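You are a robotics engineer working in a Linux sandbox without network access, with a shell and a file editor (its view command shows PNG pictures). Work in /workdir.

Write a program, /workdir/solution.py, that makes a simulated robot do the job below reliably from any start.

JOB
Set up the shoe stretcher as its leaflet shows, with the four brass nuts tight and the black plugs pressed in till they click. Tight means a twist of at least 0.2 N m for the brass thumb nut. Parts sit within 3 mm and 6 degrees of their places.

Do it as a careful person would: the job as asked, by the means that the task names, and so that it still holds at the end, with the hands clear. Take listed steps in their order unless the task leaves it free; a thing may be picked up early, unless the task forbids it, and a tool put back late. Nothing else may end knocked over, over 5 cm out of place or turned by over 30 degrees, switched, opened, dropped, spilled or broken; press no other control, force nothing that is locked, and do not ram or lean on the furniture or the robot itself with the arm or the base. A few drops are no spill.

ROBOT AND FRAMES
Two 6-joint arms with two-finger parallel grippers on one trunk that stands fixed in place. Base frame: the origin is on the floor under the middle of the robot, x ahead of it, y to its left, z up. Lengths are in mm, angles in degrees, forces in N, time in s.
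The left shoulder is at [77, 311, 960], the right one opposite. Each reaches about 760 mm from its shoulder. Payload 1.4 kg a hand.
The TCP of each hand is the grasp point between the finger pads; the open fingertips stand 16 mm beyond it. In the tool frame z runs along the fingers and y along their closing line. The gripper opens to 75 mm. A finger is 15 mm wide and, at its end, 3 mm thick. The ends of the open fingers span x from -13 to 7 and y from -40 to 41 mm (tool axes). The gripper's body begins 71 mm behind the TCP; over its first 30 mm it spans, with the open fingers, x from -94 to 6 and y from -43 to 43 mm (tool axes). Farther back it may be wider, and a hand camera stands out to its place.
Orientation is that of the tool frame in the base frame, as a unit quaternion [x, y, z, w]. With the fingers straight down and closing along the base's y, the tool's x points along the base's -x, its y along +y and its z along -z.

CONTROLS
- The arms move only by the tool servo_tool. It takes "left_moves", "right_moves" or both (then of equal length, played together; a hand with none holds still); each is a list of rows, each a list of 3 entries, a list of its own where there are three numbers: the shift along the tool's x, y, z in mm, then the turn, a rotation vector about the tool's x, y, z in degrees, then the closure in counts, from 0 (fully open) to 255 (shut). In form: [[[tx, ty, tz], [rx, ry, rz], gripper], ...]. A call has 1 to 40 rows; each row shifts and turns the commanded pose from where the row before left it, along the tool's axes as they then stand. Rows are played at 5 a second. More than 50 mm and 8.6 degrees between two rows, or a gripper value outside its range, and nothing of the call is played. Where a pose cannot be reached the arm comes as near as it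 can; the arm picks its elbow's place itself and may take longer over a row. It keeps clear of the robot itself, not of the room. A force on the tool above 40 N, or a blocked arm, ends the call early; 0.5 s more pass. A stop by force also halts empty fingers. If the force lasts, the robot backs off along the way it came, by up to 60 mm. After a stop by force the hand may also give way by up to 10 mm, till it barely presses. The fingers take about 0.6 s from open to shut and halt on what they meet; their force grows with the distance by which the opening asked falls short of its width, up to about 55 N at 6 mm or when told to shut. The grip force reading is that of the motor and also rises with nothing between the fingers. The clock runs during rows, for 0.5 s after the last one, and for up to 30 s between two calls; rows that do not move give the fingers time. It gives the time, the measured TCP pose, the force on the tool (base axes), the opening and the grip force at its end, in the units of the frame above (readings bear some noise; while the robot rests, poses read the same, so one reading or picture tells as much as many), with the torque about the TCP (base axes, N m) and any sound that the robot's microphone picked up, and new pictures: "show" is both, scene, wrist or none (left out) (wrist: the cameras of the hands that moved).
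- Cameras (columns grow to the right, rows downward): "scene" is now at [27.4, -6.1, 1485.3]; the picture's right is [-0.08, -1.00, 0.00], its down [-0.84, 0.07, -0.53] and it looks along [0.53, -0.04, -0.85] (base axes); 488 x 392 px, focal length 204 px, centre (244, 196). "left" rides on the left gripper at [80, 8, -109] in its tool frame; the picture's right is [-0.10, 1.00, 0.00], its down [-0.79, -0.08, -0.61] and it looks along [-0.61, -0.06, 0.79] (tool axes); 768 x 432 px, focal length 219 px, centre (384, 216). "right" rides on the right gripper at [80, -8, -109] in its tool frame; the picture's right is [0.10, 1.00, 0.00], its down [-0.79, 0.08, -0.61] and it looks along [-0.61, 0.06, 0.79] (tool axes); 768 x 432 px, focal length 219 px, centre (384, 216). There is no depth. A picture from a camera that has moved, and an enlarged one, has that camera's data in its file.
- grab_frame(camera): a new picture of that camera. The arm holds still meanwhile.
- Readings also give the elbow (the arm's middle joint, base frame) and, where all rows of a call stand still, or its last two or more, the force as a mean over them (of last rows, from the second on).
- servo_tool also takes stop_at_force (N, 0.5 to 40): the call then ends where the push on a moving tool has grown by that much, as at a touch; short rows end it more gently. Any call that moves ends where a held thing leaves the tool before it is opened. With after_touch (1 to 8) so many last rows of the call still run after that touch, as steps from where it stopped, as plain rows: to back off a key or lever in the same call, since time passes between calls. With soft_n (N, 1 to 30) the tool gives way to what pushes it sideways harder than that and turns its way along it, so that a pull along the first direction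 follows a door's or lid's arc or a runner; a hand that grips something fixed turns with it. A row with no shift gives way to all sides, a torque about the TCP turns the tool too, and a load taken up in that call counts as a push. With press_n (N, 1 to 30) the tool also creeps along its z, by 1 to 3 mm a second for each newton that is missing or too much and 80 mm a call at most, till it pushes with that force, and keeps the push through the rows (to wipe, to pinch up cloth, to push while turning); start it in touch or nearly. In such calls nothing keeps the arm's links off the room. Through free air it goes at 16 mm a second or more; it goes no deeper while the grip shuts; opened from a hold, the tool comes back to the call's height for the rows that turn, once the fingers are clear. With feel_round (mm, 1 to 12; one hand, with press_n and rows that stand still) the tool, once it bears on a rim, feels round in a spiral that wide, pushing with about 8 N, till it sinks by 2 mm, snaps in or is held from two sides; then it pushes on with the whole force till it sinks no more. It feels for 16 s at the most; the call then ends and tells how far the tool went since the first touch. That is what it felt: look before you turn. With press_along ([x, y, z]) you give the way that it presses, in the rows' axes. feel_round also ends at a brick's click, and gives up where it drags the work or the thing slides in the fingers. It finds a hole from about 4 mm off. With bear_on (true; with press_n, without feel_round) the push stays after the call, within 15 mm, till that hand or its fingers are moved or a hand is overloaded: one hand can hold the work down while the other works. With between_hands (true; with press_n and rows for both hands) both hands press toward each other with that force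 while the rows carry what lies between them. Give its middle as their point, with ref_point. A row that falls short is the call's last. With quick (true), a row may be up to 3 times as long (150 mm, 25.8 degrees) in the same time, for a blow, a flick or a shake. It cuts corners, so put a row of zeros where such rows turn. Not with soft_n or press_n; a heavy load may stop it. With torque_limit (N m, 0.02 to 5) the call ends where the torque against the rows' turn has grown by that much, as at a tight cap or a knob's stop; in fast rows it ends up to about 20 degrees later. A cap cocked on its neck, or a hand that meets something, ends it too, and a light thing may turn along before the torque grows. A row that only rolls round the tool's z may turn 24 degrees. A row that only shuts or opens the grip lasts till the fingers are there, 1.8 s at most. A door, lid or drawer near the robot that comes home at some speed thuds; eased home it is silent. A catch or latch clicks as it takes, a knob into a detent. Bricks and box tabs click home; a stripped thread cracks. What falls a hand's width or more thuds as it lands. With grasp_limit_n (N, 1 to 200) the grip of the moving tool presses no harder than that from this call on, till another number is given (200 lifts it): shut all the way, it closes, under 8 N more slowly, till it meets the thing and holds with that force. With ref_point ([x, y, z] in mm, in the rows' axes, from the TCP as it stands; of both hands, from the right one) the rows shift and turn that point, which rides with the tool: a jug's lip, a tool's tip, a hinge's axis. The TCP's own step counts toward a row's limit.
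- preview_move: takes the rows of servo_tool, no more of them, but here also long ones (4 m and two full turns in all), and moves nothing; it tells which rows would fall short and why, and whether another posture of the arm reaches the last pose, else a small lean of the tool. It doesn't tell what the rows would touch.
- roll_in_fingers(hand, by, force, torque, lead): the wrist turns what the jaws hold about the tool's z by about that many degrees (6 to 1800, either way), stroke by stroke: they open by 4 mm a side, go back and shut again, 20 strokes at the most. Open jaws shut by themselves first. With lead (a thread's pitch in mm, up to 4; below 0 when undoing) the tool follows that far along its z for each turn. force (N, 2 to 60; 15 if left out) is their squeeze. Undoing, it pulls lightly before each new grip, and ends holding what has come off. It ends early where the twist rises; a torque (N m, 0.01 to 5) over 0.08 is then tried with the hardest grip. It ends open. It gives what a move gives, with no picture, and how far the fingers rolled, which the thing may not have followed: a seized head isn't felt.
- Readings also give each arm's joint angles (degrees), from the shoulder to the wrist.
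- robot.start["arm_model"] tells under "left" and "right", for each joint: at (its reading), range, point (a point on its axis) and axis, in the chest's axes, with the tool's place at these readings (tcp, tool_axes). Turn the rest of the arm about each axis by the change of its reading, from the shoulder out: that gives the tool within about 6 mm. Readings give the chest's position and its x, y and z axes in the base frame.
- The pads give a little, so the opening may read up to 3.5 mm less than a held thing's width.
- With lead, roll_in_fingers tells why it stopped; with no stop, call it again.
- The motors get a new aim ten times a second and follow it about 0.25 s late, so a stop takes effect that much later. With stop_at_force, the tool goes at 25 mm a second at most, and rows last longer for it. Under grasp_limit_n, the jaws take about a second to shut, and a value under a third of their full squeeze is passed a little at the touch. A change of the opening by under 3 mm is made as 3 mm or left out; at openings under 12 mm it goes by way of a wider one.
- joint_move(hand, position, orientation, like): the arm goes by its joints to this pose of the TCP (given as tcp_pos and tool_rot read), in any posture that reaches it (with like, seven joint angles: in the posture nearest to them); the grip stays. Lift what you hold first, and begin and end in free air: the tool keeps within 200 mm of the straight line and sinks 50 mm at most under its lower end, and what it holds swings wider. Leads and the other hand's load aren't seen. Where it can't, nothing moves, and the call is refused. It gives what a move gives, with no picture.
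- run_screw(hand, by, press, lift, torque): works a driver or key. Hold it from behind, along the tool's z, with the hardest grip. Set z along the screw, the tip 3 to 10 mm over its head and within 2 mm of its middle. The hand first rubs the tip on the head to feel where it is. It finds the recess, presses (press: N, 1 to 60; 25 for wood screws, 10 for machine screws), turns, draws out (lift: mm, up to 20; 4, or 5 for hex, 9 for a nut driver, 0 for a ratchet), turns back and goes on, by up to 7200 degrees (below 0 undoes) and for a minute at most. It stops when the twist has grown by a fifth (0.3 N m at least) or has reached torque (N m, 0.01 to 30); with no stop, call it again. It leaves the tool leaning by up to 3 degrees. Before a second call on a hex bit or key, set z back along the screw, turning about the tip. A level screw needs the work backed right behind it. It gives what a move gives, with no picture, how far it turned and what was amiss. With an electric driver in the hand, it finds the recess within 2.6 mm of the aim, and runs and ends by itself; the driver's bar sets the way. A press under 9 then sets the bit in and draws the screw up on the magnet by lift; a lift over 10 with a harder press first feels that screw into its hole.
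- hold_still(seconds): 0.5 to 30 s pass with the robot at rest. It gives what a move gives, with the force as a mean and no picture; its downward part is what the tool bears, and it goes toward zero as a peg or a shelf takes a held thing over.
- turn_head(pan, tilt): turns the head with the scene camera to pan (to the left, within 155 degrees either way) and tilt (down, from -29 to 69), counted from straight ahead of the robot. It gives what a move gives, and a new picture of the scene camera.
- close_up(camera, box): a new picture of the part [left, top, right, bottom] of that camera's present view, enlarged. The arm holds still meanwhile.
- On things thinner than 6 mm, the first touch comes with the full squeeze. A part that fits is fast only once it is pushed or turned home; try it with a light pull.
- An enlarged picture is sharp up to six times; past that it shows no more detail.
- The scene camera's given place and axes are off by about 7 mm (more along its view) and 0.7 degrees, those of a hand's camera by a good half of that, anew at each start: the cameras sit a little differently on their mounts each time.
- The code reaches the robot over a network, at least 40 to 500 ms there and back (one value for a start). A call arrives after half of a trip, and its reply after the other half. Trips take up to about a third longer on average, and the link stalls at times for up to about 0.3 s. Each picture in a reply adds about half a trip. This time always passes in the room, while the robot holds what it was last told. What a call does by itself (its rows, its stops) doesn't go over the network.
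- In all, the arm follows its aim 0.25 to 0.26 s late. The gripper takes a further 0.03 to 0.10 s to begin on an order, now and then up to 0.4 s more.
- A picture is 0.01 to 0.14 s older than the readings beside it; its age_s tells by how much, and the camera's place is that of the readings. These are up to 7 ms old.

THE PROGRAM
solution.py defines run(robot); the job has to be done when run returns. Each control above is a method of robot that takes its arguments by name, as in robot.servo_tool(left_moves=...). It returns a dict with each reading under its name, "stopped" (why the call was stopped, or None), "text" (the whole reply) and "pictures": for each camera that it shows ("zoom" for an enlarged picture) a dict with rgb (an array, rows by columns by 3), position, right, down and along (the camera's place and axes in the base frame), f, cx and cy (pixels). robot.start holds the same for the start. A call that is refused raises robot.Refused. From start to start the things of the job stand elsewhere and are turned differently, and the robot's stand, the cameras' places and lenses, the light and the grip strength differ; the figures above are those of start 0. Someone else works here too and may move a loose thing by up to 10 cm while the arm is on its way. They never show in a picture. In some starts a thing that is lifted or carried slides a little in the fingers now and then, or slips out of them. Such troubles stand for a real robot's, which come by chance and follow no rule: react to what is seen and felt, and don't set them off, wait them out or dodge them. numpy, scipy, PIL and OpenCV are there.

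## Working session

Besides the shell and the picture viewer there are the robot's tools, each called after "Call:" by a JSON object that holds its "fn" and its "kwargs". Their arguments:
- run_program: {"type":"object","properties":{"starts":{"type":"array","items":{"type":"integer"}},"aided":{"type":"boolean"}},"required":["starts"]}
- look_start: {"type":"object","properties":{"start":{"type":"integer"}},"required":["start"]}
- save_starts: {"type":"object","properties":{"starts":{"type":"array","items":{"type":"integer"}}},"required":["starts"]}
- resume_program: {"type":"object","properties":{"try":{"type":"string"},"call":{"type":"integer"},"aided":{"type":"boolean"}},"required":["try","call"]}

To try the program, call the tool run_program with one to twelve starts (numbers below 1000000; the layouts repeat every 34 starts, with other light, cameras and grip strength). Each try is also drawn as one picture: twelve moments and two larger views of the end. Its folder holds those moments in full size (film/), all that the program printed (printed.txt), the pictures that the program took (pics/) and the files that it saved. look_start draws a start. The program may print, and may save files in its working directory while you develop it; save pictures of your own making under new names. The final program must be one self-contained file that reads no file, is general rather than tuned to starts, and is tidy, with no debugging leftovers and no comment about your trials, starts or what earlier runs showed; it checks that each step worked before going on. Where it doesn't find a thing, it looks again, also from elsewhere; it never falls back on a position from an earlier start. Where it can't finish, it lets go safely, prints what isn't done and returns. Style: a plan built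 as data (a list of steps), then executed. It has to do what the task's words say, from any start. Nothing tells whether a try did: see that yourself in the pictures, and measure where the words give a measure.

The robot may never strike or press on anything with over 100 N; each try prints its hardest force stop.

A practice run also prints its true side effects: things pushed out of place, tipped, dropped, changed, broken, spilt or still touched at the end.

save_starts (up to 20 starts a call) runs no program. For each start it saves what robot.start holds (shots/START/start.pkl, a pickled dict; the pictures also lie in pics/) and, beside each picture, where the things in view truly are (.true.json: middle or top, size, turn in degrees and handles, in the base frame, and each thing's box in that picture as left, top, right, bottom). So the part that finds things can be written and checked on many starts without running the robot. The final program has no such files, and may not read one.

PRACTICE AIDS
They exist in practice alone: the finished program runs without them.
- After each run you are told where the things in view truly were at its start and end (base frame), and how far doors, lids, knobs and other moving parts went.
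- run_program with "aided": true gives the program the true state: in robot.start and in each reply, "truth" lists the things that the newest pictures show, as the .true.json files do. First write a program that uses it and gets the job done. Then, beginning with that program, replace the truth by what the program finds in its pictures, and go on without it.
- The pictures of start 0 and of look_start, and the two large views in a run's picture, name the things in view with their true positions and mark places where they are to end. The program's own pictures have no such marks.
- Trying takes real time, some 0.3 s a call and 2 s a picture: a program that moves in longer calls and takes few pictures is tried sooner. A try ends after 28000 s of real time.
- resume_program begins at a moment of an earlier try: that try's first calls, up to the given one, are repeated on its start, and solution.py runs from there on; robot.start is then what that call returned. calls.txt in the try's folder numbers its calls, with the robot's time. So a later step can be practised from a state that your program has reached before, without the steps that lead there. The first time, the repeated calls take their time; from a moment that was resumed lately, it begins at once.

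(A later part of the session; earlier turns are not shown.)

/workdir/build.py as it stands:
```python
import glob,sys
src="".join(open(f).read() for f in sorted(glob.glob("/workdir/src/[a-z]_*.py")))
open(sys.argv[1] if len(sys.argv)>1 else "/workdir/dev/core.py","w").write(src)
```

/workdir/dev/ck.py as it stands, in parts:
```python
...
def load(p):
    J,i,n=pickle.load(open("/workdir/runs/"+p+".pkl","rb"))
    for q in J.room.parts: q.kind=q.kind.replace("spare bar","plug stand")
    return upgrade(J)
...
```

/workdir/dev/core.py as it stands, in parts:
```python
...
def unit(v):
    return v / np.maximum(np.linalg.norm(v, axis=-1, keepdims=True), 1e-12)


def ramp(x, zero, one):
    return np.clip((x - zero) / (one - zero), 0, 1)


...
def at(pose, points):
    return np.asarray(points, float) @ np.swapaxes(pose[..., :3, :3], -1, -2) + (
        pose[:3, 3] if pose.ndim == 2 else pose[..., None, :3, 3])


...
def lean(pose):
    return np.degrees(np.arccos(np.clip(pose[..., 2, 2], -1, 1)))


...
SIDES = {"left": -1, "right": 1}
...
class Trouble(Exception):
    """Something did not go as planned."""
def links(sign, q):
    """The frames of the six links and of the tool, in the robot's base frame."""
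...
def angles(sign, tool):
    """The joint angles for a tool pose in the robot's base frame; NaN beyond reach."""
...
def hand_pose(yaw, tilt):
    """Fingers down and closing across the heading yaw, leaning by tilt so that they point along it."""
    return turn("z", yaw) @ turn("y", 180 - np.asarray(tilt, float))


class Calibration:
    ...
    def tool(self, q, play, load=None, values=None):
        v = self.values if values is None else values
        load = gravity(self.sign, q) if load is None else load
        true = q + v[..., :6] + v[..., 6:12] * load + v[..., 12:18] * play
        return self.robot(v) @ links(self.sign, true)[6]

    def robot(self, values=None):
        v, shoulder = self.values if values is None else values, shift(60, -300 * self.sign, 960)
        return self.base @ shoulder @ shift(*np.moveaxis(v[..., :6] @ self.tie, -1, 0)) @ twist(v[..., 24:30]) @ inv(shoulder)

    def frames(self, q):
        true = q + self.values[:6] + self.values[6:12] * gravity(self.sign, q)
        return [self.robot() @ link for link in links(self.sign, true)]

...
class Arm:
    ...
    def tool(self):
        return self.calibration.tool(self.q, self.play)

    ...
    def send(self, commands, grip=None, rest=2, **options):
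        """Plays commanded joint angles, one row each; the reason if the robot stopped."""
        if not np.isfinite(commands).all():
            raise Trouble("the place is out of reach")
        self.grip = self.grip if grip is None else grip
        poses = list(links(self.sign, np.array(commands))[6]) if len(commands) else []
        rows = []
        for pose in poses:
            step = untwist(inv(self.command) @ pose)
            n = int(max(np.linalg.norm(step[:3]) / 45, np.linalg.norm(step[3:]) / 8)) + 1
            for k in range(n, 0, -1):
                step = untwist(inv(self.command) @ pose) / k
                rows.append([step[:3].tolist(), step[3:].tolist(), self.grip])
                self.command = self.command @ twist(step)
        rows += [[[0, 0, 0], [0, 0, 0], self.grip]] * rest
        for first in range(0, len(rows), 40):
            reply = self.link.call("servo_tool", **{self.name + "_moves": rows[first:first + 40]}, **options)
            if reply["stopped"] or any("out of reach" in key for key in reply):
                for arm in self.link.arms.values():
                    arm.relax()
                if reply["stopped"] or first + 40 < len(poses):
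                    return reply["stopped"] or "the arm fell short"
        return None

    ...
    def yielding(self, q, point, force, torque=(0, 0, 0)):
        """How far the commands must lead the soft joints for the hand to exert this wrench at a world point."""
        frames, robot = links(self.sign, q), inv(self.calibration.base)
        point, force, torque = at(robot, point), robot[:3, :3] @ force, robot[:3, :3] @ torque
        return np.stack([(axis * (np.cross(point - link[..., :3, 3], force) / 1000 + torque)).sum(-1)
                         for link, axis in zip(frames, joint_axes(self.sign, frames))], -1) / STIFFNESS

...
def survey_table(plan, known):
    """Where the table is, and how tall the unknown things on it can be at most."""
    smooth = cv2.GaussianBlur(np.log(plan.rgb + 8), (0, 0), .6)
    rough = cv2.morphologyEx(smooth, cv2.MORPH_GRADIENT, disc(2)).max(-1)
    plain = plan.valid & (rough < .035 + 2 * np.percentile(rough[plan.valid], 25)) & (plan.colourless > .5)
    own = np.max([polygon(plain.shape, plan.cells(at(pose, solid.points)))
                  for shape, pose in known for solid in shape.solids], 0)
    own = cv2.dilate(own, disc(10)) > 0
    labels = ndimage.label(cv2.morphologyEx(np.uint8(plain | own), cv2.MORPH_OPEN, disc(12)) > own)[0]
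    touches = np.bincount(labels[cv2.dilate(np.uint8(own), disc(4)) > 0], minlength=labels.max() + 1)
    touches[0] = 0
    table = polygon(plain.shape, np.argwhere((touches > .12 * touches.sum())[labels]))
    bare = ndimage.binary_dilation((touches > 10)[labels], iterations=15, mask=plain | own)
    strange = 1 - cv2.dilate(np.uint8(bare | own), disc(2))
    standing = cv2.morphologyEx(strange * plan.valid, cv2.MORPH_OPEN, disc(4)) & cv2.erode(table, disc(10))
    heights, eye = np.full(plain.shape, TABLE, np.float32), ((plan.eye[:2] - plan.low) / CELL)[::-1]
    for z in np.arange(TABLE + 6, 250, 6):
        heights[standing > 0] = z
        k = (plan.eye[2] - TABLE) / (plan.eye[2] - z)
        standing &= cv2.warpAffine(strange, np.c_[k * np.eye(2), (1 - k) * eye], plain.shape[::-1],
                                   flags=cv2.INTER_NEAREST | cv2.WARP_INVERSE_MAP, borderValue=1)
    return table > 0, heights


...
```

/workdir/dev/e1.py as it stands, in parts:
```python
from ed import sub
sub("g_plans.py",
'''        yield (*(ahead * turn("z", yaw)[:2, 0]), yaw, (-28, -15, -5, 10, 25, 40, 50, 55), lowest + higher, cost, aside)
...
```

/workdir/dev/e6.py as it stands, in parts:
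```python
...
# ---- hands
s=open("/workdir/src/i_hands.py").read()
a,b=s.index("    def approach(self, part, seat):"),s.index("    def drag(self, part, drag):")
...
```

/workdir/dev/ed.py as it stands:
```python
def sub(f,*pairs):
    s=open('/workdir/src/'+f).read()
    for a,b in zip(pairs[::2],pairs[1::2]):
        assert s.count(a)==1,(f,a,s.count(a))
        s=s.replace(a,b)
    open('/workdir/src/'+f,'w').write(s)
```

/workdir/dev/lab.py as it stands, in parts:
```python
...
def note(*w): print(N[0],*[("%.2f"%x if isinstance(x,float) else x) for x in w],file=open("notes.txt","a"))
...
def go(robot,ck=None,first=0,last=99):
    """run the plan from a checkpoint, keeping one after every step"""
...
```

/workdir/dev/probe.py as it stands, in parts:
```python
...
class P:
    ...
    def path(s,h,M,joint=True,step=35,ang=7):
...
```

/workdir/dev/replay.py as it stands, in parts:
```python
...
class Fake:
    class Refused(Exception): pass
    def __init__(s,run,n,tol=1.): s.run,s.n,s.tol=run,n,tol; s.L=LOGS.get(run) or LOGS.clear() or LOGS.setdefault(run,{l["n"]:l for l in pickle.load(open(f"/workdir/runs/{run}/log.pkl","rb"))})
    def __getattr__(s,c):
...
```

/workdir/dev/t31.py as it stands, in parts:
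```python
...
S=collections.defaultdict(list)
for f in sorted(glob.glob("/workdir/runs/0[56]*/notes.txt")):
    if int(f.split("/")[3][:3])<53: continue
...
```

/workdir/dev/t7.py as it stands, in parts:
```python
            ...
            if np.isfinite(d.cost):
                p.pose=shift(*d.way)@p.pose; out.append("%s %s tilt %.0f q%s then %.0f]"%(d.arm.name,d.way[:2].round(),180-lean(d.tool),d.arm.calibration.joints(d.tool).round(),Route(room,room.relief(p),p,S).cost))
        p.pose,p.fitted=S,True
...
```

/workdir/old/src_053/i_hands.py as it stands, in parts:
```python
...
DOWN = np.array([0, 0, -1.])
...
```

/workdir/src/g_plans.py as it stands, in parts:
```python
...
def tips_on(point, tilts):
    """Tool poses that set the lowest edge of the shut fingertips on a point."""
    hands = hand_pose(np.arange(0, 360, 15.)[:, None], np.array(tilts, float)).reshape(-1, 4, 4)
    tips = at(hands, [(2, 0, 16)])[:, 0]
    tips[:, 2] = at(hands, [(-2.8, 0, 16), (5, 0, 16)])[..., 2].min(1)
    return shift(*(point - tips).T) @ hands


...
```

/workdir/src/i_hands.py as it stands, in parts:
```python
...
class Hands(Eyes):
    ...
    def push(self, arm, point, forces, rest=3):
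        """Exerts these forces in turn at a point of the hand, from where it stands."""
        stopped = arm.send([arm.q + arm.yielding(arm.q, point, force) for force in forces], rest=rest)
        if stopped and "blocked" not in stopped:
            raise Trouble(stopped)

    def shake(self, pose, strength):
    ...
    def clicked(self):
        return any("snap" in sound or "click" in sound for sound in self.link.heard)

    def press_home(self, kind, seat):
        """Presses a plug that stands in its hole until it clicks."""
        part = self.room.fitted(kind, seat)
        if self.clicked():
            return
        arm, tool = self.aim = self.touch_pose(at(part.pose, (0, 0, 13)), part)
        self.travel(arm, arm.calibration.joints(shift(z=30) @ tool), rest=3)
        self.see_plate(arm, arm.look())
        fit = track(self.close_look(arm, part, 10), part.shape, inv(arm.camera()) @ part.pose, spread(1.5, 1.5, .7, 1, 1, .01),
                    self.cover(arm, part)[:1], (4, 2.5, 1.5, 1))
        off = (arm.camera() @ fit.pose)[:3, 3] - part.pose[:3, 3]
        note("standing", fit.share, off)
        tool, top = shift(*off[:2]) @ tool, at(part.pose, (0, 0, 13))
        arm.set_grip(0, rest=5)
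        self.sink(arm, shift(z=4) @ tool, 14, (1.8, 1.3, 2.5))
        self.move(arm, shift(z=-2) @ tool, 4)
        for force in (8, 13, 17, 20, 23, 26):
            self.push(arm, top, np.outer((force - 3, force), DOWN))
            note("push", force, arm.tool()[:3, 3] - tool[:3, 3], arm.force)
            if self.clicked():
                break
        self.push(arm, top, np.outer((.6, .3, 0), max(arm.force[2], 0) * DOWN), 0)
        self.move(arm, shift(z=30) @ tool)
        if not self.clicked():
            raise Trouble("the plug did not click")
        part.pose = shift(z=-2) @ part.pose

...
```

```bash
cd /workdir/dev; cat > t35.py <<'EOF'
import pickle,glob,re,numpy as np
from core import *
np.set_printoptions(precision=1,suppress=True,linewidth=200)
for run in sorted(glob.glob("/workdir/runs/05[567]_*")+glob.glob("/workdir/runs/060_*")):
    try: L={r["n"]:r for r in pickle.load(open(run+"/log.pkl","rb"))}
    except Exception: continue
    seq=[]
    for l in open(run+"/notes.txt"):
        w=l.split()
        if w[1]=="standing": seq=[]
        if w[1]=="push": seq.append((int(w[0]),int(w[2]),l))
        if seq and (w[1]=="STEP" or w[1]=="TROUBLE"):
            out=[]
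            last=None
            for n,f,l2 in seq:
                r=L[n]
                if r["call"]!="servo_tool": break
                last=(n,f,r)
            if last is None: seq=[]; continue
            n,f,r=last; h=[k for k in r["kw"] if k.endswith("_moves")][0][:-6]; s=SIDES[h]
            e=angles(s,r["cmd"][h])-r["q"][h]; T=links(s,L[seq[0][0]]["q"][h])[6]
            print(run[-11:].replace("start",""),n,h[0],"OK " if w[1]=="STEP" else "bad","last",seq[-1][1],"unblocked",f,"tilt %.0f"%(180-lean(T)),"r %.0f"%np.hypot(T[0,3]-60,T[1,3]+300*s),"q",r["q"][h][2:],"err",e)
            seq=[]
EOF
python3 t35.py | sort -k10 -n | awk '{print}' | cut -c1-170
```

```text
/055_3 370 r OK  last 20 unblocked 20 tilt 6 r 449 q [68.5 54.4 87.4 -9.9] err [ 0.   6.2  3.4 -0.6 -0.  -0.1]
/055_3 472 r OK  last 20 unblocked 20 tilt 6 r 415 q [ 83.4  47.8  87.1 -15.1] err [ 0.   5.7  3.2 -0.5 -0.5 -0. ]
/060_3 391 r OK  last 17 unblocked 17 tilt 6 r 446 q [ 70.5  53.3  87.4 -10. ] err [ 0.1  5.3  2.6  0.1 -0.1 -0.1]
056_23 428 l OK  last 20 unblocked 20 tilt 6 r 485 q [57.7 63.  95.  71.2] err [ 0.1  6.6  3.4  0.2  1.3 -0. ]
/055_3 320 l OK  last 20 unblocked 20 tilt 7 r 475 q [62.9 57.6 93.3 48.6] err [ 0.   6.4  3.4 -0.4  0.2  0. ]
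/055_3 418 l OK  last 20 unblocked 20 tilt 7 r 437 q [79.1 49.9 92.9 42.7] err [-0.   5.8  3.3 -0.6  0.1  0.1]
/060_3 342 l OK  last 17 unblocked 17 tilt 7 r 476 q [63.  57.2 93.2 48.5] err [ 0.   5.4  2.8 -0.3  0.2  0. ]
/060_3 438 l OK  last 17 unblocked 17 tilt 7 r 437 q [79.8 49.3 93.1 43.1] err [-0.   5.   2.6 -0.2  0.2  0. ]
/060_3 491 r OK  last 20 unblocked 20 tilt 7 r 415 q [ 83.8  47.4  87.  -15.2] err [-0.   5.8  3.1 -0.3 -0.1 -0.1]
055_14 428 l OK  last 20 unblocked 20 tilt 7 r 412 q [87.2 45.2 92.1 25.2] err [ 0.   5.5  3.2 -0.7 -0.   0.1]
060_31 376 r OK  last 17 unblocked 17 tilt 7 r 465 q [ 63.5  66.2  84.8 -91.1] err [-0.   5.4  2.8 -0.4 -0.6 -0.1]
060_31 490 r OK  last 17 unblocked 17 tilt 7 r 439 q [ 76.4  60.8  84.8 -96.9] err [ 0.   5.1  2.6 -0.4 -0.8 -0.1]
055_14 331 l OK  last 20 unblocked 20 tilt 8 r 445 q [74.4 50.3 91.5 17. ] err [-0.   6.   3.2 -0.6 -0.5  0.2]
055_17 309 r OK  last 17 unblocked 17 tilt 8 r 508 q [ 56.1  65.2  97.2 103.5] err [-0.   5.6  2.9  0.8  0.8 -0. ]
055_14 371 r OK  last 17 unblocked 17 tilt 9 r 475 q [61.8 55.2 88.4 -6.2] err [-0.1  5.6  2.8  0.4 -0.4 -0. ]
055_14 478 r OK  last 20 unblocked 20 tilt 9 r 440 q [78.8 46.4 90.2  2.9] err [-0.   6.   3.3  0.4  0.   0. ]
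055_17 356 r OK  last 20 unblocked 20 tilt 9 r 469 q [71.4 55.8 97.6 79.9] err [0.1 6.2 3.4 0.  1.  0. ]
057_32 538 r OK  last 20 unblocked 20 tilt 9 r 461 q [ 70.8  61.1  81.2 -96.2] err [-0.   6.1  3.4 -0.4 -0.1 -0. ]
/055_7 428 r OK  last 17 unblocked 17 tilt 10 r 444 q [ 77.4  49.7  82.8 -40.1] err [ 0.   5.3  2.9  1.4 -0.3  0. ]
056_20 366 l OK  last 17 unblocked 17 tilt 10 r 454 q [ 75.5  49.8  82.9 -45.3] err [ 0.   5.2  2.7  1.1 -0.4  0. ]
055_18 284 l OK  last 17 unblocked 17 tilt 11 r 465 q [71.  48.6 88.4 -8.3] err [-0.   5.3  2.8  0.3  0.4 -0.1]
055_18 381 l OK  last 20 unblocked 20 tilt 11 r 442 q [ 80.5  44.7  87.7 -13.7] err [ 0.   5.8  3.3 -0.4 -0.1 -0.1]
056_20 285 l OK  last 17 unblocked 17 tilt 11 r 484 q [ 61.5  55.6  83.3 -39.9] err [-0.   5.6  2.9  1.2 -0.1 -0. ]
056_21 413 r OK  last 13 unblocked 13 tilt 11 r 402 q [96.  37.  88.1 -6.6] err [ 0.   3.5  1.8  0.7  0.  -0. ]
056_22 527 r OK  last 20 unblocked 20 tilt 11 r 489 q [59.2 53.8 89.9  1.8] err [ 0.   6.6  3.6  0.6  0.5 -0.1]
056_26 478 r OK  last 17 unblocked 17 tilt 11 r 466 q [ 69.4  50.1  85.5 -18.4] err [ 0.   5.3  3.   0.6  0.  -0.1]
056_26 587 r OK  last 20 unblocked 20 tilt 11 r 439 q [ 81.1  45.2  84.6 -24.3] err [ 0.   5.9  3.4  0.6 -0.  -0.1]
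060_33 468 r OK  last 20 unblocked 20 tilt 11 r 431 q [85.6 45.8 98.3 55.2] err [-0.   5.7  3.3 -0.2  0.4  0.1]
055_19 514 l OK  last 17 unblocked 17 tilt 12 r 500 q [58.3 55.6 97.9 46.5] err [-0.1  5.9  3.   2.5  1.5 -0.4]
056_21 357 r OK  last 17 unblocked 17 tilt 12 r 438 q [83.3 42.3 89.5  2.9] err [-0.   5.   2.7  0.5  0.2 -0. ]
056_21 464 r OK  last 13 unblocked 13 tilt 12 r 463 q [74.3 45.9 88.1 -5.2] err [-0.1  4.   2.   0.7 -0.1 -0. ]
056_21 518 r OK  last 17 unblocked 17 tilt 12 r 379 q [103.5  34.1  87.  -13.7] err [ 0.   4.3  2.4  0.8 -0.2  0.1]
060_27 522 r OK  last 17 unblocked 17 tilt 12 r 482 q [  66.7   61.7   78.5 -103.8] err [-0.   5.7  2.3  0.6  0.2  0.1]
055_17 522 l OK  last 20 unblocked 20 tilt 13 r 503 q [  56.6   65.3   77.3 -100.6] err [ 0.   6.8  3.5  1.1 -0.5  0.2]
055_17 578 r OK  last 20 unblocked 20 tilt 13 r 440 q [ 84.   51.7 102.6  90.9] err [ 0.   5.8  3.3  0.5 -1.1 -0. ]
057_28 436 r OK  last 17 unblocked 17 tilt 13 r 489 q [ 57.4  58.3 100.3  42.4] err [-0.1  5.7  3.1  1.   0.4 -0. ]
056_20 420 r OK  last 20 unblocked 20 tilt 14 r 479 q [ 66.1  52.9  79.5 -44.7] err [-0.   6.4  3.5  0.1 -0.7 -0.1]
057_30 336 l OK  last 17 unblocked 17 tilt 14 r 466 q [ 67.8  55.7  77.5 -55.6] err [-0.   5.5  2.8  0.6  0.2 -0.1]
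057_30 443 l OK  last 17 unblocked 17 tilt 14 r 440 q [ 78.6  52.1  76.5 -61.3] err [ 0.1  5.2  2.7  0.4  0.  -0. ]
057_32 484 l OK  last 17 unblocked 17 tilt 14 r 474 q [72.8 44.5 88.  -0.7] err [ 0.   5.3  2.7  0.3 -0.1 -0.1]
/055_7 568 r OK  last 17 unblocked 17 tilt 15 r 411 q [ 88.1  56.5 104.3 103.3] err [ 0.2  4.9  2.6  0.8  0.3 -0.2]
055_18 330 l OK  last 17 unblocked 17 tilt 15 r 501 q [ 57.9  57.4 102.7  59.6] err [-0.1  5.8  3.   1.2  0.1 -0. ]
056_26 419 r OK  last 20 unblocked 20 tilt 15 r 505 q [ 58.1  54.8 100.   47.8] err [-0.   6.9  3.8  2.4  0.2 -0.2]
056_26 525 l OK  last 13 unblocked 13 tilt 15 r 505 q [ 59.7  54.6  79.  -56.1] err [ 0.   4.6  1.7  1.9 -0.8  0.2]
056_27 313 l OK  last 20 unblocked 20 tilt 15 r 486 q [ 67.   50.3 100.3  44.5] err [0.  6.3 3.4 0.1 0.4 0.2]
056_27 425 l OK  last 20 unblocked 20 tilt 15 r 456 q [80.9 42.9 99.2 39.1] err [0.  5.9 3.3 0.2 0.  0.2]
057_30 495 r OK  last 20 unblocked 20 tilt 15 r 509 q [ 57.1  51.4  87.8 -10.7] err [ 0.   7.1  3.7  3.4 -0.7  0.3]
060_27 364 l OK  last 17 unblocked 17 tilt 15 r 486 q [ 67.8  49.7 100.3  44.6] err [0.1 5.5 2.6 0.5 0.2 0.2]
060_27 465 l OK  last 20 unblocked 20 tilt 15 r 455 q [81.  43.  99.1 38.9] err [0.  5.9 3.2 0.4 0.1 0.2]
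060_33 286 r OK  last 20 unblocked 20 tilt 15 r 483 q [ 61.8  64.   74.6 -92.7] err [-0.   6.3  3.5 -0.6 -0.2 -0.2]
060_33 320 r OK  last 17 unblocked 17 tilt 15 r 451 q [ 79.1  52.1 104.6  78.8] err [ 0.   4.9  2.9  0.3 -0.7  0.1]
/055_7 373 l OK  last 20 unblocked 20 tilt 16 r 466 q [ 66.1  61.9  74.5 -81.1] err [0.  6.4 3.4 0.2 0.1 0. ]
/055_7 498 l OK  last 20 unblocked 20 tilt 16 r 429 q [ 81.1  56.6  74.3 -86.3] err [-0.1  5.9  3.3 -0.1 -0.1 -0. ]
056_22 421 r OK  last 17 unblocked 17 tilt 16 r 514 q [56.9 50.  87.9 -6.8] err [ 0.   5.7  3.4  2.4  0.3 -0. ]
056_23 306 l OK  last 17 unblocked 17 tilt 16 r 512 q [ 58.3  51.7  81.5 -38.5] err [-0.   6.   3.   2.7 -2.1  0.6]
060_33 417 r OK  last 17 unblocked 17 tilt 16 r 503 q [ 58.6  56.   77.  -55.4] err [-0.   5.6  3.1  0.9 -0.5  0. ]
055_19 391 r OK  last 20 unblocked 20 tilt 17 r 502 q [ 55.9  58.7  74.4 -57.9] err [-0.   6.7  3.7  0.9  0.3 -0.1]
056_27 365 r OK  last 13 unblocked 13 tilt 17 r 517 q [57.1 49.3 89.1  4.9] err [-0.1  4.5  2.1  1.7  0.8 -0.3]
057_28 352 r OK  last 20 unblocked 20 tilt 17 r 512 q [58.7 49.7 96.9 18.1] err [ 0.   7.   4.4  3.9  0.2 -0.4]
057_30 385 l OK  last 17 unblocked 17 tilt 17 r 500 q [ 57.7  55.1 103.5  41.5] err [-0.   5.9  2.9  2.3 -1.1  0. ]
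060_27 413 r OK  last 17 unblocked 17 tilt 17 r 515 q [58.5 48.4 89.2  4.6] err [ 0.   6.2  2.4  2.8  1.4 -0.4]
055_18 431 r OK  last 17 unblocked 17 tilt 18 r 506 q [ 57.6  55.  105.1  49.5] err [ 0.   5.8  3.   1.2 -0.6  0.1]
055_19 451 r OK  last 20 unblocked 20 tilt 18 r 467 q [ 72.4  52.8  73.  -66.1] err [-0.1  6.3  3.4  0.6  0.2 -0.2]
055_19 563 r OK  last 20 unblocked 20 tilt 18 r 439 q [ 81.2  51.7  72.6 -72.7] err [-0.   5.9  3.2  0.1 -0.3 -0.1]
060_31 341 r OK  last 20 unblocked 20 tilt 18 r 505 q [ 57.8  55.2 104.6  48. ] err [-0.   7.   3.7  2.8  1.3 -0.5]
056_20 321 r OK  last 20 unblocked 20 tilt 19 r 513 q [ 57.1  52.4  76.9 -40.2] err [-0.   6.9  3.8  2.2  0.6 -0.1]
057_29 479 l OK  last 20 unblocked 20 tilt 19 r 502 q [ 55.1  58.  106.7  49.7] err [-0.   6.6  4.3  0.9 -1.3  0.1]
056_24 692 r OK  last 17 unblocked 17 tilt 20 r 521 q [ 59.1  48.3  78.5 -34.6] err [0.1 6.1 3.3 4.3 0.4 0.2]
057_32 380 l OK  last 17 unblocked 17 tilt 20 r 507 q [ 63.   48.6  75.3 -40.1] err [ 0.1  6.1  2.2  2.1  0.9 -0.3]
060_31 434 l OK  last 17 unblocked 17 tilt 20 r 508 q [ 58.6  58.   70.6 -76.1] err [ 0.1  5.9  2.4  1.1 -0.2 -0.1]
057_29 528 r OK  last 17 unblocked 17 tilt 21 r 524 q [ 56.2  50.   77.  -34. ] err [0.  6.1 3.  3.3 0.6 0.1]
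057_32 435 r OK  last 20 unblocked 20 tilt 21 r 489 q [ 60.6  60.3 110.8  73.7] err [ 0.1  6.7  3.5  1.2 -0.6 -0. ]
060_25 478 l OK  last 17 unblocked 17 tilt 21 r 530 q [61.8 42.1 93.3 14.9] err [-0.1  6.   3.3  4.2 -0.1 -0.1]
060_59 528 l OK  last 17 unblocked 17 tilt 21 r 530 q [ 59.4  44.3  82.8 -14.5] err [ 0.   6.1  3.4  4.7  0.6 -0. ]
057_28 298 r OK  last 17 unblocked 17 tilt 22 r 544 q [54.9 44.6 88.8 -4. ] err [-0.1  6.4  3.8  5.8  1.  -0.4]
057_29 370 l OK  last 17 unblocked 17 tilt 22 r 527 q [ 59.9  44.9 102.1  24.5] err [-0.   6.   3.7  4.3 -0.8 -0.2]
/060_1 481 l OK  last 20 unblocked 20 tilt 23 r 545 q [56.4 43.2 91.3  4.7] err [-0.1  7.5  4.3  6.4  1.9 -0.9]
056_23 492 r OK  last 23 unblocked 23 tilt 23 r 542 q [ 56.2  46.  100.9  31.7] err [-0.1  8.9  4.9  9.4 -0.5 -0.9]
057_28 389 l OK  last 20 unblocked 20 tilt 24 r 541 q [ 60.8  40.6  84.  -16.4] err [-0.   7.4  4.4  7.1 -0.7  0.6]
056_22 471 l OK  last 20 unblocked 20 tilt 25 r 543 q [ 58.5  43.6  76.8 -33. ] err [-0.   7.4  4.1  6.3  1.7  0.2]
056_24 567 r OK  last 20 unblocked 20 tilt 25 r 539 q [ 61.3  41.5  77.3 -29.2] err [0.  7.5 4.2 7.5 1.4 0.4]
057_29 423 r OK  last 17 unblocked 17 tilt 25 r 555 q [54.7 42.  88.7  0.1] err [ 0.   6.5  3.5  5.8 -0.3  0.2]
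060_25 343 l OK  last 17 unblocked 17 tilt 25 r 553 q [58.  40.2 96.8 20.1] err [-0.   6.3  3.5  5.6 -0.6  0. ]
060_59 295 l OK  last 17 unblocked 17 tilt 25 r 552 q [58.2 40.3 96.8 19.9] err [-0.   6.7  3.1  6.7 -1.   0.1]
055_13 463 l OK  last 20 unblocked 20 tilt 26 r 549 q [ 55.7  45.4  74.  -41.3] err [-0.   7.3  4.3  5.5  1.3  0.2]
056_22 369 r OK  last 23 unblocked 23 tilt 26 r 546 q [ 59.6  42.1  77.1 -29. ] err [-0.1  8.6  4.9  8.4  2.2  0.2]
056_23 365 l OK  last 17 unblocked 17 tilt 26 r 545 q [ 61.1  40.6  77.4 -31.2] err [-0.   6.3  3.3  5.9 -0.5  0.9]
060_47 699 l OK  last 20 unblocked 20 tilt 26 r 548 q [ 56.5  45.1  73.6 -41. ] err [-0.   7.4  4.7  7.5  0.4  1.2]
056_24 469 r bad last 26 unblocked 20 tilt 30 r 565 q [ 62.   33.8  78.2 -21.6] err [ 0.1  8.1  4.1 10.5  1.7  0.5]
056_24 487 r OK  last 17 unblocked 17 tilt 31 r 568 q [ 58.5  36.2 101.7  22.3] err [ 0.   6.6  3.8  8.  -2.2  0.2]
060_47 852 r OK  last 20 unblocked 17 tilt 31 r 565 q [ 61.   35.  104.   25.6] err [-0.1  6.8  4.   9.9 -2.6 -0.2]
055_13 336 l OK  last 17 unblocked 17 tilt 32 r 574 q [ 60.7  32.3  79.3 -20.5] err [0.  6.5 3.8 8.1 1.  0.3]
055_13 535 r OK  last 17 unblocked 17 tilt 32 r 568 q [ 60.1  34.8 104.2  25.1] err [-0.   6.5  3.9  7.7 -2.  -0. ]
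060_47 398 l bad last 26 unblocked 17 tilt 32 r 571 q [ 61.6  32.6  79.1 -20.3] err [-0.   6.7  4.   9.6 -0.2  1.3]
060_47 419 l bad last 26 unblocked 17 tilt 32 r 571 q [ 60.   34.5 102.3  23.3] err [-0.1  6.6  4.2  9.  -3.9  0.8]
/060_1 327 l OK  last 17 unblocked 13 tilt 33 r 571 q [ 61.8  31.4 104.   23.8] err [ 0.1  5.1  3.1  6.7 -0.4 -0.7]
060_59 583 r bad last 26 unblocked 13 tilt 34 r 582 q [ 62.5  29.4  80.8 -16.8] err [-0.   4.7  3.   6.2  1.1  0.2]
/060_1 421 r OK  last 20 unblocked 13 tilt 35 r 600 q [55.  28.3 89.4 -1.2] err [ 0.   5.4  3.   6.8 -0.2  0.2]
055_13 390 r bad last 26 unblocked 13 tilt 35 r 596 q [ 55.5  30.6  80.6 -13.7] err [-0.1  5.1  3.3  7.3  1.2  0. ]
056_24 623 r OK  last 23 unblocked 17 tilt 35 r 581 q [ 59.9  31.4 106.9  27.1] err [ 0.   6.8  4.   9.8 -3.6  0.4]
056_24 601 r bad last 23 unblocked 13 tilt 36 r 581 q [ 58.   33.1  70.5 -30.4] err [-0.   5.2  3.   7.   2.1  0.3]
060_25 539 r OK  last 17 unblocked 17 tilt 36 r 592 q [ 61.3  26.4  80.9 -17.1] err [-0.1  6.8  4.   9.5  1.6 -0.1]
060_47 606 r bad last 13 unblocked 13 tilt 36 r 595 q [ 57.7  31.2  81.1 -13.2] err [0.  5.2 3.2 6.7 1.1 0.3]
060_59 634 l OK  last 20 unblocked 13 tilt 36 r 601 q [56.2 28.  89.1  2.7] err [-0.   5.3  3.3  7.9  0.2 -0.1]
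060_25 403 l OK  last 17 unblocked 17 tilt 37 r 583 q [ 57.1  33.4  68.2 -31.1] err [-0.1  6.6  3.7  8.1  3.9 -0.4]
060_47 618 r bad last 26 unblocked 13 tilt 37 r 595 q [59.3 27.8 99.7 14.9] err [-0.1  5.4  3.2  8.8 -1.3 -0.1]
060_59 469 l OK  last 17 unblocked 17 tilt 37 r 583 q [ 55.6  34.9  68.1 -31. ] err [-0.   6.8  3.6  8.7  3.6  0.1]
060_59 608 r bad last 26 unblocked 13 tilt 37 r 588 q [62.  26.4 99.9 11.4] err [-0.   5.2  3.2  7.6 -1.4  0.3]
055_13 414 r OK  last 17 unblocked 13 tilt 38 r 601 q [58.3 26.4 99.7 14.2] err [-0.1  5.4  2.8  8.2 -1.   0.1]
060_47 580 l bad last 26 unblocked 13 tilt 38 r 605 q [56.8 28.6 90.7  0.2] err [-0.1  5.1  3.5  6.7 -1.2  1. ]
060_47 442 l bad last 23 unblocked 17 tilt 40 r 572 q [ 57.9  37.7  57.8 -51.1] err [-0.1  6.6  4.1  8.6  4.3  1.1]
060_47 462 l bad last 26 unblocked 20 tilt 41 r 573 q [ 55.3  40.6 122.5  54.4] err [ 0.   7.9  4.6  9.  -9.8  0.5]
060_47 647 l OK  last 17 unblocked 17 tilt 42 r 605 q [ 57.3  28.1 109.2  28.8] err [ 0.2  7.   4.3 10.4 -3.8  0.9]
060_47 479 l OK  last 13 unblocked 13 tilt 47 r 566 q [90.6  1.4 85.2 -4.9] err [-0.   4.6  3.2  9.  -0.3  1. ]
```

```bash
cd /workdir; cat > /tmp/e2.py <<'EOF'
import sys; sys.path.insert(0,"/workdir/dev")
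from ed import sub
sub("g_plans.py",'''    hands = hand_pose(np.arange(0, 360, 15.)[:, None], np.array(tilts, float)).reshape(-1, 4, 4)
    tips = at(hands, [(2, 0, 16)])[:, 0]
''','''    hands = hand_pose(np.arange(0, 360, 15.)[:, None], np.array(tilts, float)).reshape(-1, 4, 4)
    tips = 16 * hands[:, :3, 2] + (2 + 2 * ramp(-hands[:, 2, :1], .25, .55)) * hands[:, :3, 0]
''')
sub("i_hands.py",'''        """Exerts these forces in turn at a point of the hand, from where it stands."""
        stopped = arm.send([arm.q + arm.yielding(arm.q, point, force) for force in forces], rest=rest)
        if stopped and "blocked" not in stopped:
            raise Trouble(stopped)
''','''        """Presses down with these forces in turn at a point of the hand; the reason if the robot stopped.

        Far out the push leans away from the wrist, which is too soft to bear it otherwise."""
        lever = point - arm.calibration.frames(arm.q)[3][:3, 3]
        slope = lever[:2] / -lever[2]
        way = np.r_[unit(slope) * np.clip(np.linalg.norm(slope) - .16, 0, .3), -1]
        return arm.send([arm.q + arm.yielding(arm.q, point, force * way) for force in forces], rest=rest)
''','''            self.push(arm, top, np.outer((force - 3, force), DOWN))
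            note("push", force, arm.tool()[:3, 3] - tool[:3, 3], arm.force)
            if self.clicked():
                break
        self.push(arm, top, np.outer((.6, .3, 0), max(arm.force[2], 0) * DOWN), 0)
''','''            stopped = self.push(arm, top, (force - 3, force))
            note("push", force, arm.tool()[:3, 3] - tool[:3, 3], arm.force)
            slid_off = tool[2, 3] - arm.tool()[2, 3] > 3.5 + force / 2
            if self.clicked() or stopped or slid_off:
                break
        self.push(arm, top, np.multiply((.6, .3, 0), max(arm.force[2], 0)), 0)
''')
EOF
python3 /tmp/e2.py; grep -n "tips_on\|self.push" src/*.py; python3 build.py; for r in 060_start47 060_start59 056_start24 055_start13 060_start1; do echo $r; grep -E "CHECKPOINT s1[2468]" runs/$r/notes.txt | tr '\n' ' '; echo; done; cat > solution.py <<'EOF'
import sys; sys.path.insert(0,"/workdir/dev")
from lab import *
def run(robot):
    go(robot,"060_start47/ck/s12",last=19)
EOF
```

```text
src/g_plans.py:233:def tips_on(point, tilts):
src/i_hands.py:338:        tools, relief, choices = tips_on(point, range(-15, 50, 5)), self.room.relief(without), []
src/i_hands.py:380:            stopped = self.push(arm, top, (force - 3, force))
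src/i_hands.py:385:        self.push(arm, top, np.multiply((.6, .3, 0), max(arm.force[2], 0)), 0)
060_start47
389 CHECKPOINT s12 569 CHECKPOINT s14 687 CHECKPOINT s16 843 CHECKPOINT s18 
060_start59
286 CHECKPOINT s12 457 CHECKPOINT s14 519 CHECKPOINT s16 575 CHECKPOINT s18 
056_start24
449 CHECKPOINT s12 557 CHECKPOINT s14 590 CHECKPOINT s16 681 CHECKPOINT s18 
055_start13
325 CHECKPOINT s12 378 CHECKPOINT s14 453 CHECKPOINT s16 526 CHECKPOINT s18 
060_start1
319 CHECKPOINT s12 413 CHECKPOINT s14 469 CHECKPOINT s16 
```

```bash
cd /workdir; cat >> dev/lab.py <<'EOF'
def auto(robot,cases):
    """cases: (run, step of checkpoint, last step); picks the one whose moment this is"""
    def gap(c):
        L=pickle.load(open(f"/workdir/runs/{c[0]}/log.pkl","rb")); n=[int(l.split()[0]) for l in open(f"/workdir/runs/{c[0]}/notes.txt") if l.strip().endswith(f"CHECKPOINT s{c[1]}")][0]
        r=[x for x in L if x["n"]<=n and "left_tcp_pos" in x][-1]
        return abs(r["clock"]-robot.start.get("clock",0))
    c=min(cases,key=gap); print("case",c,gap(c)); go(robot,f"{c[0]}/ck/s{c[1]}",last=c[2])
EOF
cat > solution.py <<'EOF'
import sys; sys.path.insert(0,"/workdir/dev")
from lab import *
def run(robot):
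    auto(robot,[("060_start47",12,19),("060_start59",18,19),("060_start59",14,15)])
EOF
```

```text
(no output)
```

Call:
{"fn": "resume_program", "kwargs": {"try": "060_start47", "call": 389}}

```text
start 47: the program ran to its end; ended at 1721 s after 340 calls; force stops 0; side effects: none; picture: runs/061_start47/film.png
truly, at the start (base frame, mm): left outer toe half middle [594.0, 294.0, 753.0], turned -90.0 degrees; left inner toe half middle [588.0, 216.0, 753.0], turned -85.0 degrees; spreader wedge middle [583.0, 369.0, 753.0], turned -158.0 degrees; heel riser middle [446.0, 212.0, 746.0], turned -93.0 degrees; heel block middle [448.0, 300.0, 757.0], turned -86.0 degrees; right outer toe half middle [583.0, -252.0, 753.0], turned -104.0 degrees; right inner toe half middle [600.0, -121.0, 753.0], turned -85.0 degrees; spreader wedge middle [474.0, -165.0, 753.0], turned 30.0 degrees; instep block middle [644.0, -355.0, 750.0], turned -14.0 degrees; heel riser middle [341.0, -104.0, 746.0], turned 90.0 degrees; heel block middle [349.0, -199.0, 757.0], turned -112.0 degrees; pressure plug middle [361.0, 269.0, 749.0], turned 94.0 degrees; pressure plug middle [349.0, 140.0, 749.0], turned -82.0 degrees; brass thumb nut middle [575.0, 451.0, 747.0], turned -31.0 degrees; brass thumb nut middle [345.0, 423.0, 747.0], turned -82.0 degrees; pressure plug middle [334.0, -283.0, 749.0], turned -2.0 degrees
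truly, at the end (base frame, mm): left outer toe half middle [578.0, 121.0, 771.0], turned -90.0 degrees; left inner toe half middle [581.0, 72.0, 771.0], turned -90.0 degrees; spreader wedge middle [526.0, -36.0, 771.0], turned -90.0 degrees; instep block middle [734.0, 395.0, 750.0], turned -56.0 degrees; heel riser middle [425.0, 97.0, 764.0], turned -90.0 degrees; heel block middle [448.0, 300.0, 757.0], turned -86.0 degrees; right outer toe half middle [578.0, -60.0, 771.0], turned -90.0 degrees; right inner toe half middle [580.0, -12.0, 771.0], turned -90.0 degrees; spreader wedge middle [525.0, 97.0, 771.0], turned -90.0 degrees; instep block middle [701.0, -295.0, 750.0], turned -2.0 degrees; heel riser middle [426.0, -36.0, 764.0], turned -90.0 degrees; heel block middle [349.0, -199.0, 757.0], turned -112.0 degrees; pressure plug middle [588.0, 70.0, 786.0], turned 95.0 degrees; pressure plug middle [581.0, 125.0, 786.0], turned 166.0 degrees; brass thumb nut middle [575.0, 451.0, 747.0], turned -31.0 degrees; brass thumb nut middle [345.0, 423.0, 747.0], turned -82.0 degrees
case ('060_start47', 12, 19) 0.3000000000000682
DONE
```

```bash
cd /workdir; grep -E "push|standing|TROUBLE|!|STEP|peck|plate|held" runs/061_start47/notes.txt | cut -c1-170
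```

```text
391 plate 0.79 0.45 351.10 [-0.3  0.4 -0.5 -0.1  0.1 -0.1]
392 standing 0.94 [-0.6 -0.1  0. ]
396 push 8 [-1.3  1.1 -3.6] [ 2.  -0.2  6.5]
397 push 13 [-2.5  0.6 -5.7] [ 1.3  0.4 11.4]
398 push 17 [-3.7  0.2 -8. ] [ 1.9  0.7 15.9]
400 STEP 13 press the inner plug till it clicks (left stretcher) True clock 943 cpu 0
411 held plug 1.00 1.00 [ 0.1 -0.4  0.1  0.3 -0.1 -0.3]
411 held plug 1.00 1.00 [ 0.1 -0.4  0.1  0.3 -0.1 -0.3]
411 held plug 1.00 1.00 [ 0.1 -0.4  0.2  0.5 -0.3 -0.4]
427 held plug 1.00 1.00 [-0.8 -0.4  1.1  0.5  0.5 -0.3]
427 held plug 1.00 1.00 [-0.8 -0.4  1.1  0.5  0.5 -0.3]
427 held plug 1.00 1.00 [-1.3 -0.4  1.9  0.6  0.8 -0.1]
429 plate 0.43 0.11 121.74 [-1.6 -0.5 -0.  -0.  -0.1  0. ]
430 held plug 0.97 0.97 [-0.3 -0.   0.5 -0.   0.3  0.1]
430 held plug 0.97 0.97 [-0.3 -0.   0.5 -0.   0.3  0.1]
430 held plug 0.97 0.97 [-0.6 -0.   0.8 -0.   0.3  0.2]
432 peck [-0.5 -1.1 -1.1] [0. 0.] [0. 0. 0.] [ 0.1  0.1 -0. ] [-3.  -1.9  4.1]
434 peck [-0.7 -1.1 -1.1] [0.  0.5] [-0.3 -0.6  0. ] [-0.1 -0.1  0. ] [-10.1  -4.9   4. ]
436 peck [ 2.2  1.1 -0.6] [0.5 0.5] [-0.5 -1.   0. ] [ 0.4  0.4 -0.1] [-0.6 -1.3  3.3]
438 peck [ 2.4  1.6 -0.3] [0.5 0.5] [ 0.1 -0.7  0. ] [0.7 0.6 0. ] [ 1.6 -0.2  3.7]
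440 peck [ 1.3  1.  -0.5] [0.5 0.5] [ 0.9 -0.2  0. ] [ 0.5  0.4 -0. ] [1.1 0.  3. ]
442 plate 0.40 0.11 119.54 [ 0.6  0.7  0.4 -0.1  0.1  0.1]
443 held plug 1.00 1.00 [-0.1 -0.   0.2 -0.   0.   0.1]
443 held plug 1.00 1.00 [-0.1 -0.   0.2 -0.   0.1  0.1]
443 held plug 1.00 1.00 [-0.3 -0.   0.4 -0.1  0.   0.2]
445 peck [ 0.   0.7 -0.5] [0.  0.5] [1.2 0.1 0. ] [0.5 0.4 0.1] [ 1.5 -0.2  3. ]
447 peck [-1.2  1.1 -0.4] [ 1.  -0.5] [1.2 0.3 0. ] [0.4 0.5 0.1] [-8.2 -2.8  2.9]
449 peck [-0.7  0.5 -0.5] [ 1.  -0.5] [0.9 0.6 0. ] [0.4 0.5 0.2] [-0.6 -0.3  3.4]
451 peck [-1.8 -0.8 -0.8] [ 1.5 -1. ] [0.7 0.8 0. ] [-0.1 -0.2 -0.1] [-7.  -2.7  2.9]
453 peck [-1.3 -0.9 -0.9] [ 1.5 -1. ] [0.1 0.5 0. ] [-0.1 -0.1 -0.1] [-9.  -3.6  4.1]
455 plate 0.41 0.11 119.84 [-0.   0.5  0.3 -0.  -0.   0.1]
456 held plug 1.00 1.00 [-0.  0.  0. -0. -0. -0.]
456 held plug 1.00 1.00 [-0. -0.  0. -0. -0. -0.]
456 held plug 1.00 1.00 [-0.  -0.   0.1 -0.  -0.  -0. ]
458 peck [ 2.7  1.5 -0.7] [ 1.5 -0.5] [-0.3  0.2  0. ] [0.6 0.5 0.1] [ 1.3 -0.1  3.5]
460 peck [ 2.   0.8 -0.8] [ 1.5 -0.5] [0.6 0.7 0. ] [0.6 0.5 0. ] [1.2 0.  3.6]
462 peck [-2.2  0.  -0.9] [ 1.5 -0.5] [1.1 0.9 0. ] [0.2 0.3 0.1] [-1.9 -1.8  4.2]
464 peck [-2.4 -0.5 -1.3] [ 1.5 -0.5] [0.5 1.  0. ] [-0.2 -0.   0.1] [-9.1 -3.8  4.3]
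466 peck [-0.5 -0.8 -1.3] [ 1.5 -0.5] [-0.3  0.8  0. ] [-0.3 -0.1 -0. ] [ 0.5 -1.3  5.6]
468 plate 0.45 0.14 132.40 [0.2 0.2 0.3 0.  0.  0.1]
469 held plug 0.97 0.97 [-0.  -0.   0.1 -0.   0.1  0. ]
469 held plug 0.97 0.97 [-0.  -0.   0.1 -0.   0.1  0. ]
469 held plug 0.97 0.97 [-0.1 -0.   0.1 -0.   0.1  0. ]
471 peck [ 0.5 -1.4 -1.3] [-2.  1.] [-0.4  0.6  0. ] [ 0.3  0.1 -0.1] [-1.6 -2.1  4. ]
473 peck [ 1.2 -0.4 -0.7] [-1.5  1.5] [-0.3  0.1  0. ] [0.4 0.3 0. ] [-9.5 -3.4  3.2]
475 peck [ 1.7  0.2 -0.8] [-2.   1.5] [0.1 0.  0. ] [0.7 0.5 0.1] [-1.2 -1.   3.5]
477 peck [ 1.6  1.5 -0.4] [ 2.  -0.5] [0.6 0.1 0. ] [ 0.5  0.4 -0. ] [-4.6 -1.2  2.8]
479 peck [-1.  0. -1.] [ 2.  -0.5] [1.1 0.6 0. ] [0.2 0.1 0.1] [-1.  -0.5  3.3]
481 plate 0.47 0.14 139.00 [ 0.1  0.1  0.8 -0.1  0.   0.2]
482 held plug 1.00 1.00 [ 0.   0.   0.1 -0.  -0.1 -0.1]
482 held plug 1.00 1.00 [-0.   0.   0.1 -0.  -0.1 -0.1]
482 held plug 1.00 1.00 [-0.   0.   0.1 -0.1 -0.2 -0.1]
484 peck [ 0.2 -0.4 -0.6] [-2.5  1. ] [0.8 0.6 0. ] [ 0.2  0.4 -0.3] [-0.3 -1.1  3.7]
486 peck [-2.3  1.4 -0.8] [ 2.5 -1.5] [0.9 0.4 0. ] [-0.1  0.4  0.3] [-9.4 -2.6  3.3]
488 peck [ 0.5  1.1 -0.7] [ 2.5 -1.5] [0.2 0.9 0. ] [0.2 0.4 0.2] [0.1 0.1 3.5]
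490 peck [ 2.4 -1.9 -0.6] [-1.5  2.5] [0.3 1.2 0. ] [ 0.4  0.3 -0.1] [ 0.8 -1.4  5.2]
492 peck [ 0.4  0.6 -0.7] [-1.5  2.5] [1.  0.6 0. ] [0.7 0.3 0. ] [1.3 0.4 3.3]
494 plate 0.45 0.14 137.27 [ 0.1  0.4  0.7 -0.1 -0.   0.2]
495 held plug 1.00 1.00 [ 0.   0.  -0.  -0.  -0.1 -0. ]
495 held plug 1.00 1.00 [ 0.   0.  -0.  -0.  -0.1 -0. ]
495 held plug 1.00 1.00 [ 0.1 -0.  -0.1 -0.1 -0.2 -0.1]
497 peck [-0.5 -0.4 -0.7] [-2.5 -2. ] [1.1 0.8 0. ] [0.5 0.2 0.1] [ 0.2 -0.2  3.1]
499 peck [-2.4 -1.1 -7.4] [ 2.  -2.5] [1.  0.7 0. ] [ 0.   0.  -0.1] [-7.8 -1.9  2.5]
503 STEP 14 stand a plug in the inner toe half (right stretcher) True clock 1149 cpu 5
505 plate 0.62 0.41 247.67 [-1.2 -0.7 -0.   0.1 -0.1  0.1]
506 standing 0.87 [-0.9 -0.1 -0.2]
510 push 8 [-0.1 -0.3 -2.6] [1.1 0.5 5.5]
511 push 13 [-1.  -0.4 -4.6] [-1.8 -1.4 10.6]
512 push 17 [-1.5 -0.2 -7.1] [ 2.1  1.  17.1]
514 STEP 15 press the inner plug till it clicks (right stretcher) True clock 1170 cpu 0
528 held plug 0.96 0.96 [ 0.9  0.2  2.  -0.1  0.2 -0. ]
528 held plug 0.96 0.96 [ 0.9  0.2  2.  -0.1  0.2 -0. ]
528 held plug 0.96 0.96 [ 0.8  0.1  2.7 -0.2 -1.5  0.1]
542 held plug 1.00 1.00 [-0.9  0.2  1.2 -0.2  0.6 -0. ]
542 held plug 1.00 1.00 [-0.9  0.2  1.2 -0.2  0.7  0. ]
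542 held plug 1.00 1.00 [-1.5  0.2  2.2 -0.2  0.8 -0. ]
544 plate 0.52 0.14 136.65 [-1.9 -1.4 -0.8  0.  -0.2 -0. ]
545 held plug 0.98 0.98 [-0.3 -0.   0.4  0.   0.4 -0. ]
545 held plug 0.98 0.98 [-0.3 -0.   0.4  0.   0.4 -0. ]
545 held plug 0.98 0.98 [-0.5 -0.   0.7  0.1  0.4 -0. ]
547 peck [-2.   1.7 -7.7] [0. 0.] [0. 0. 0.] [ 0.  -0.3  0.1] [-5.5  1.3  3.4]
551 STEP 16 stand a plug in the outer toe half (left stretcher) True clock 1258 cpu 3
553 plate 0.69 0.49 536.67 [-0.1 -0.2  0.1 -0.  -0.   0. ]
554 standing 1.00 [ 0.3 -0.1  0.6]
562 push 8 [-1.8 -0.4 -3.3] [ 5.1 -1.   9.4]
563 push 13 [-2.7 -0.3 -5.7] [ 6.9 -1.1 14.1]
564 push 17 [-4.4 -1.  -8.1] [ 4.2 -0.3 17. ]
566 STEP 17 press the outer plug till it clicks (left stretcher) True clock 1286 cpu 0
660 held plug 0.82 0.82 [-0.7 -0.2  0.6 -0.   0.5 -0.4]
660 held plug 0.85 0.85 [-0.7 -0.3  0.6  0.1  0.6 -0.2]
660 held plug 0.90 0.90 [-2.2 -0.2  2.   0.   3.8 -0.7]
683 held plug 0.71 0.71 [ 1.7 -0.8  0.9  1.3  1.  -1.6]
683 held plug 0.70 0.70 [ 1.5 -0.8  2.   1.2  0.5 -1.5]
683 held plug 0.94 0.94 [-3.5  0.1  8.1  1.2 19.8 -5.8]
705 held plug 1.00 1.00 [-1.1 -0.4  0.5  0.1  1.3  0.7]
705 held plug 1.00 1.00 [-1.1 -0.4  0.5  0.1  1.3  0.7]
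705 held plug 1.00 1.00 [-1.6 -0.5  1.2  0.5  2.   1.4]
707 plate 0.66 0.16 171.29 [-2.   0.1 -0.5  0.  -0.2  0.1]
708 held plug 1.00 1.00 [-0.3 -0.1  0.5 -0.1  0.5  0.3]
708 held plug 1.00 1.00 [-0.3 -0.1  0.5 -0.1  0.6  0.3]
708 held plug 1.00 1.00 [-0.6 -0.1  0.9 -0.   0.8  0.5]
710 peck [-1.2 -0.4 -6.1] [0. 0.] [0. 0. 0.] [-0.1 -0.6 -0.1] [0.3 0.1 2.8]
714 STEP 18 stand a plug in the outer toe half (right stretcher) True clock 1688 cpu 43
716 plate 0.86 0.63 248.13 [-0.7 -0.7  0.3  0.1 -0.   0.1]
717 standing 0.98 [-0.3  1.   0.1]
723 push 8 [-2.8 -1.3 -3.4] [-8.1 -3.9  4.1]
724 push 13 [-4.2 -1.5 -6. ] [-4.7 -2.6 10.2]
725 push 17 [-5.2 -1.8 -7.7] [-3.3 -0.7 14.3]
726 push 20 [-5.8 -1.7 -9.3] [-1.4 -0.4 17.6]
728 STEP 19 press the outer plug till it clicks (right stretcher) True clock 1714 cpu 0
```

```bash
cd /workdir; cat dev/ovs.py; ls runs/061_start47/ov | head -30; python3 - <<'EOF'
import cv2,numpy as np
ims=[cv2.imread(f"/workdir/runs/061_start47/ov/{n:04d}.jpg") for n in (429,430,505,544)]
ims=[cv2.resize(i,(768,432)) for i in ims]
cv2.imwrite("/workdir/v/m.png",np.vstack([np.hstack(ims[:2]),np.hstack(ims[2:])]))
EOF
```

```text
import cv2,numpy as np,sys
ims=[cv2.imread(f"/workdir/runs/{a.split('@')[0].replace('_','_start')}/ov/{int(a.split('@')[1]):04d}.jpg") for a in sys.argv[1:]]
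ims=[cv2.putText(cv2.resize(i,(512,288),interpolation=cv2.INTER_AREA),a,(60,16),0,.5,(255,0,255),1) for i,a in zip(ims,sys.argv[1:])]
while len(ims)%3: ims.append(0*ims[0])
cv2.imwrite("/workdir/v/m.png",np.vstack([np.hstack(ims[i:i+3]) for i in range(0,len(ims),3)]))
0391.jpg
0392.jpg
0404.jpg
0411.jpg
0418.jpg
0427.jpg
0429.jpg
0430.jpg
0442.jpg
0443.jpg
0455.jpg
0456.jpg
0468.jpg
0469.jpg
0481.jpg
0482.jpg
0494.jpg
0495.jpg
0503.jpg
0505.jpg
0506.jpg
0518.jpg
0528.jpg
0535.jpg
0542.jpg
0544.jpg
0545.jpg
0551.jpg
0553.jpg
0554.jpg
```

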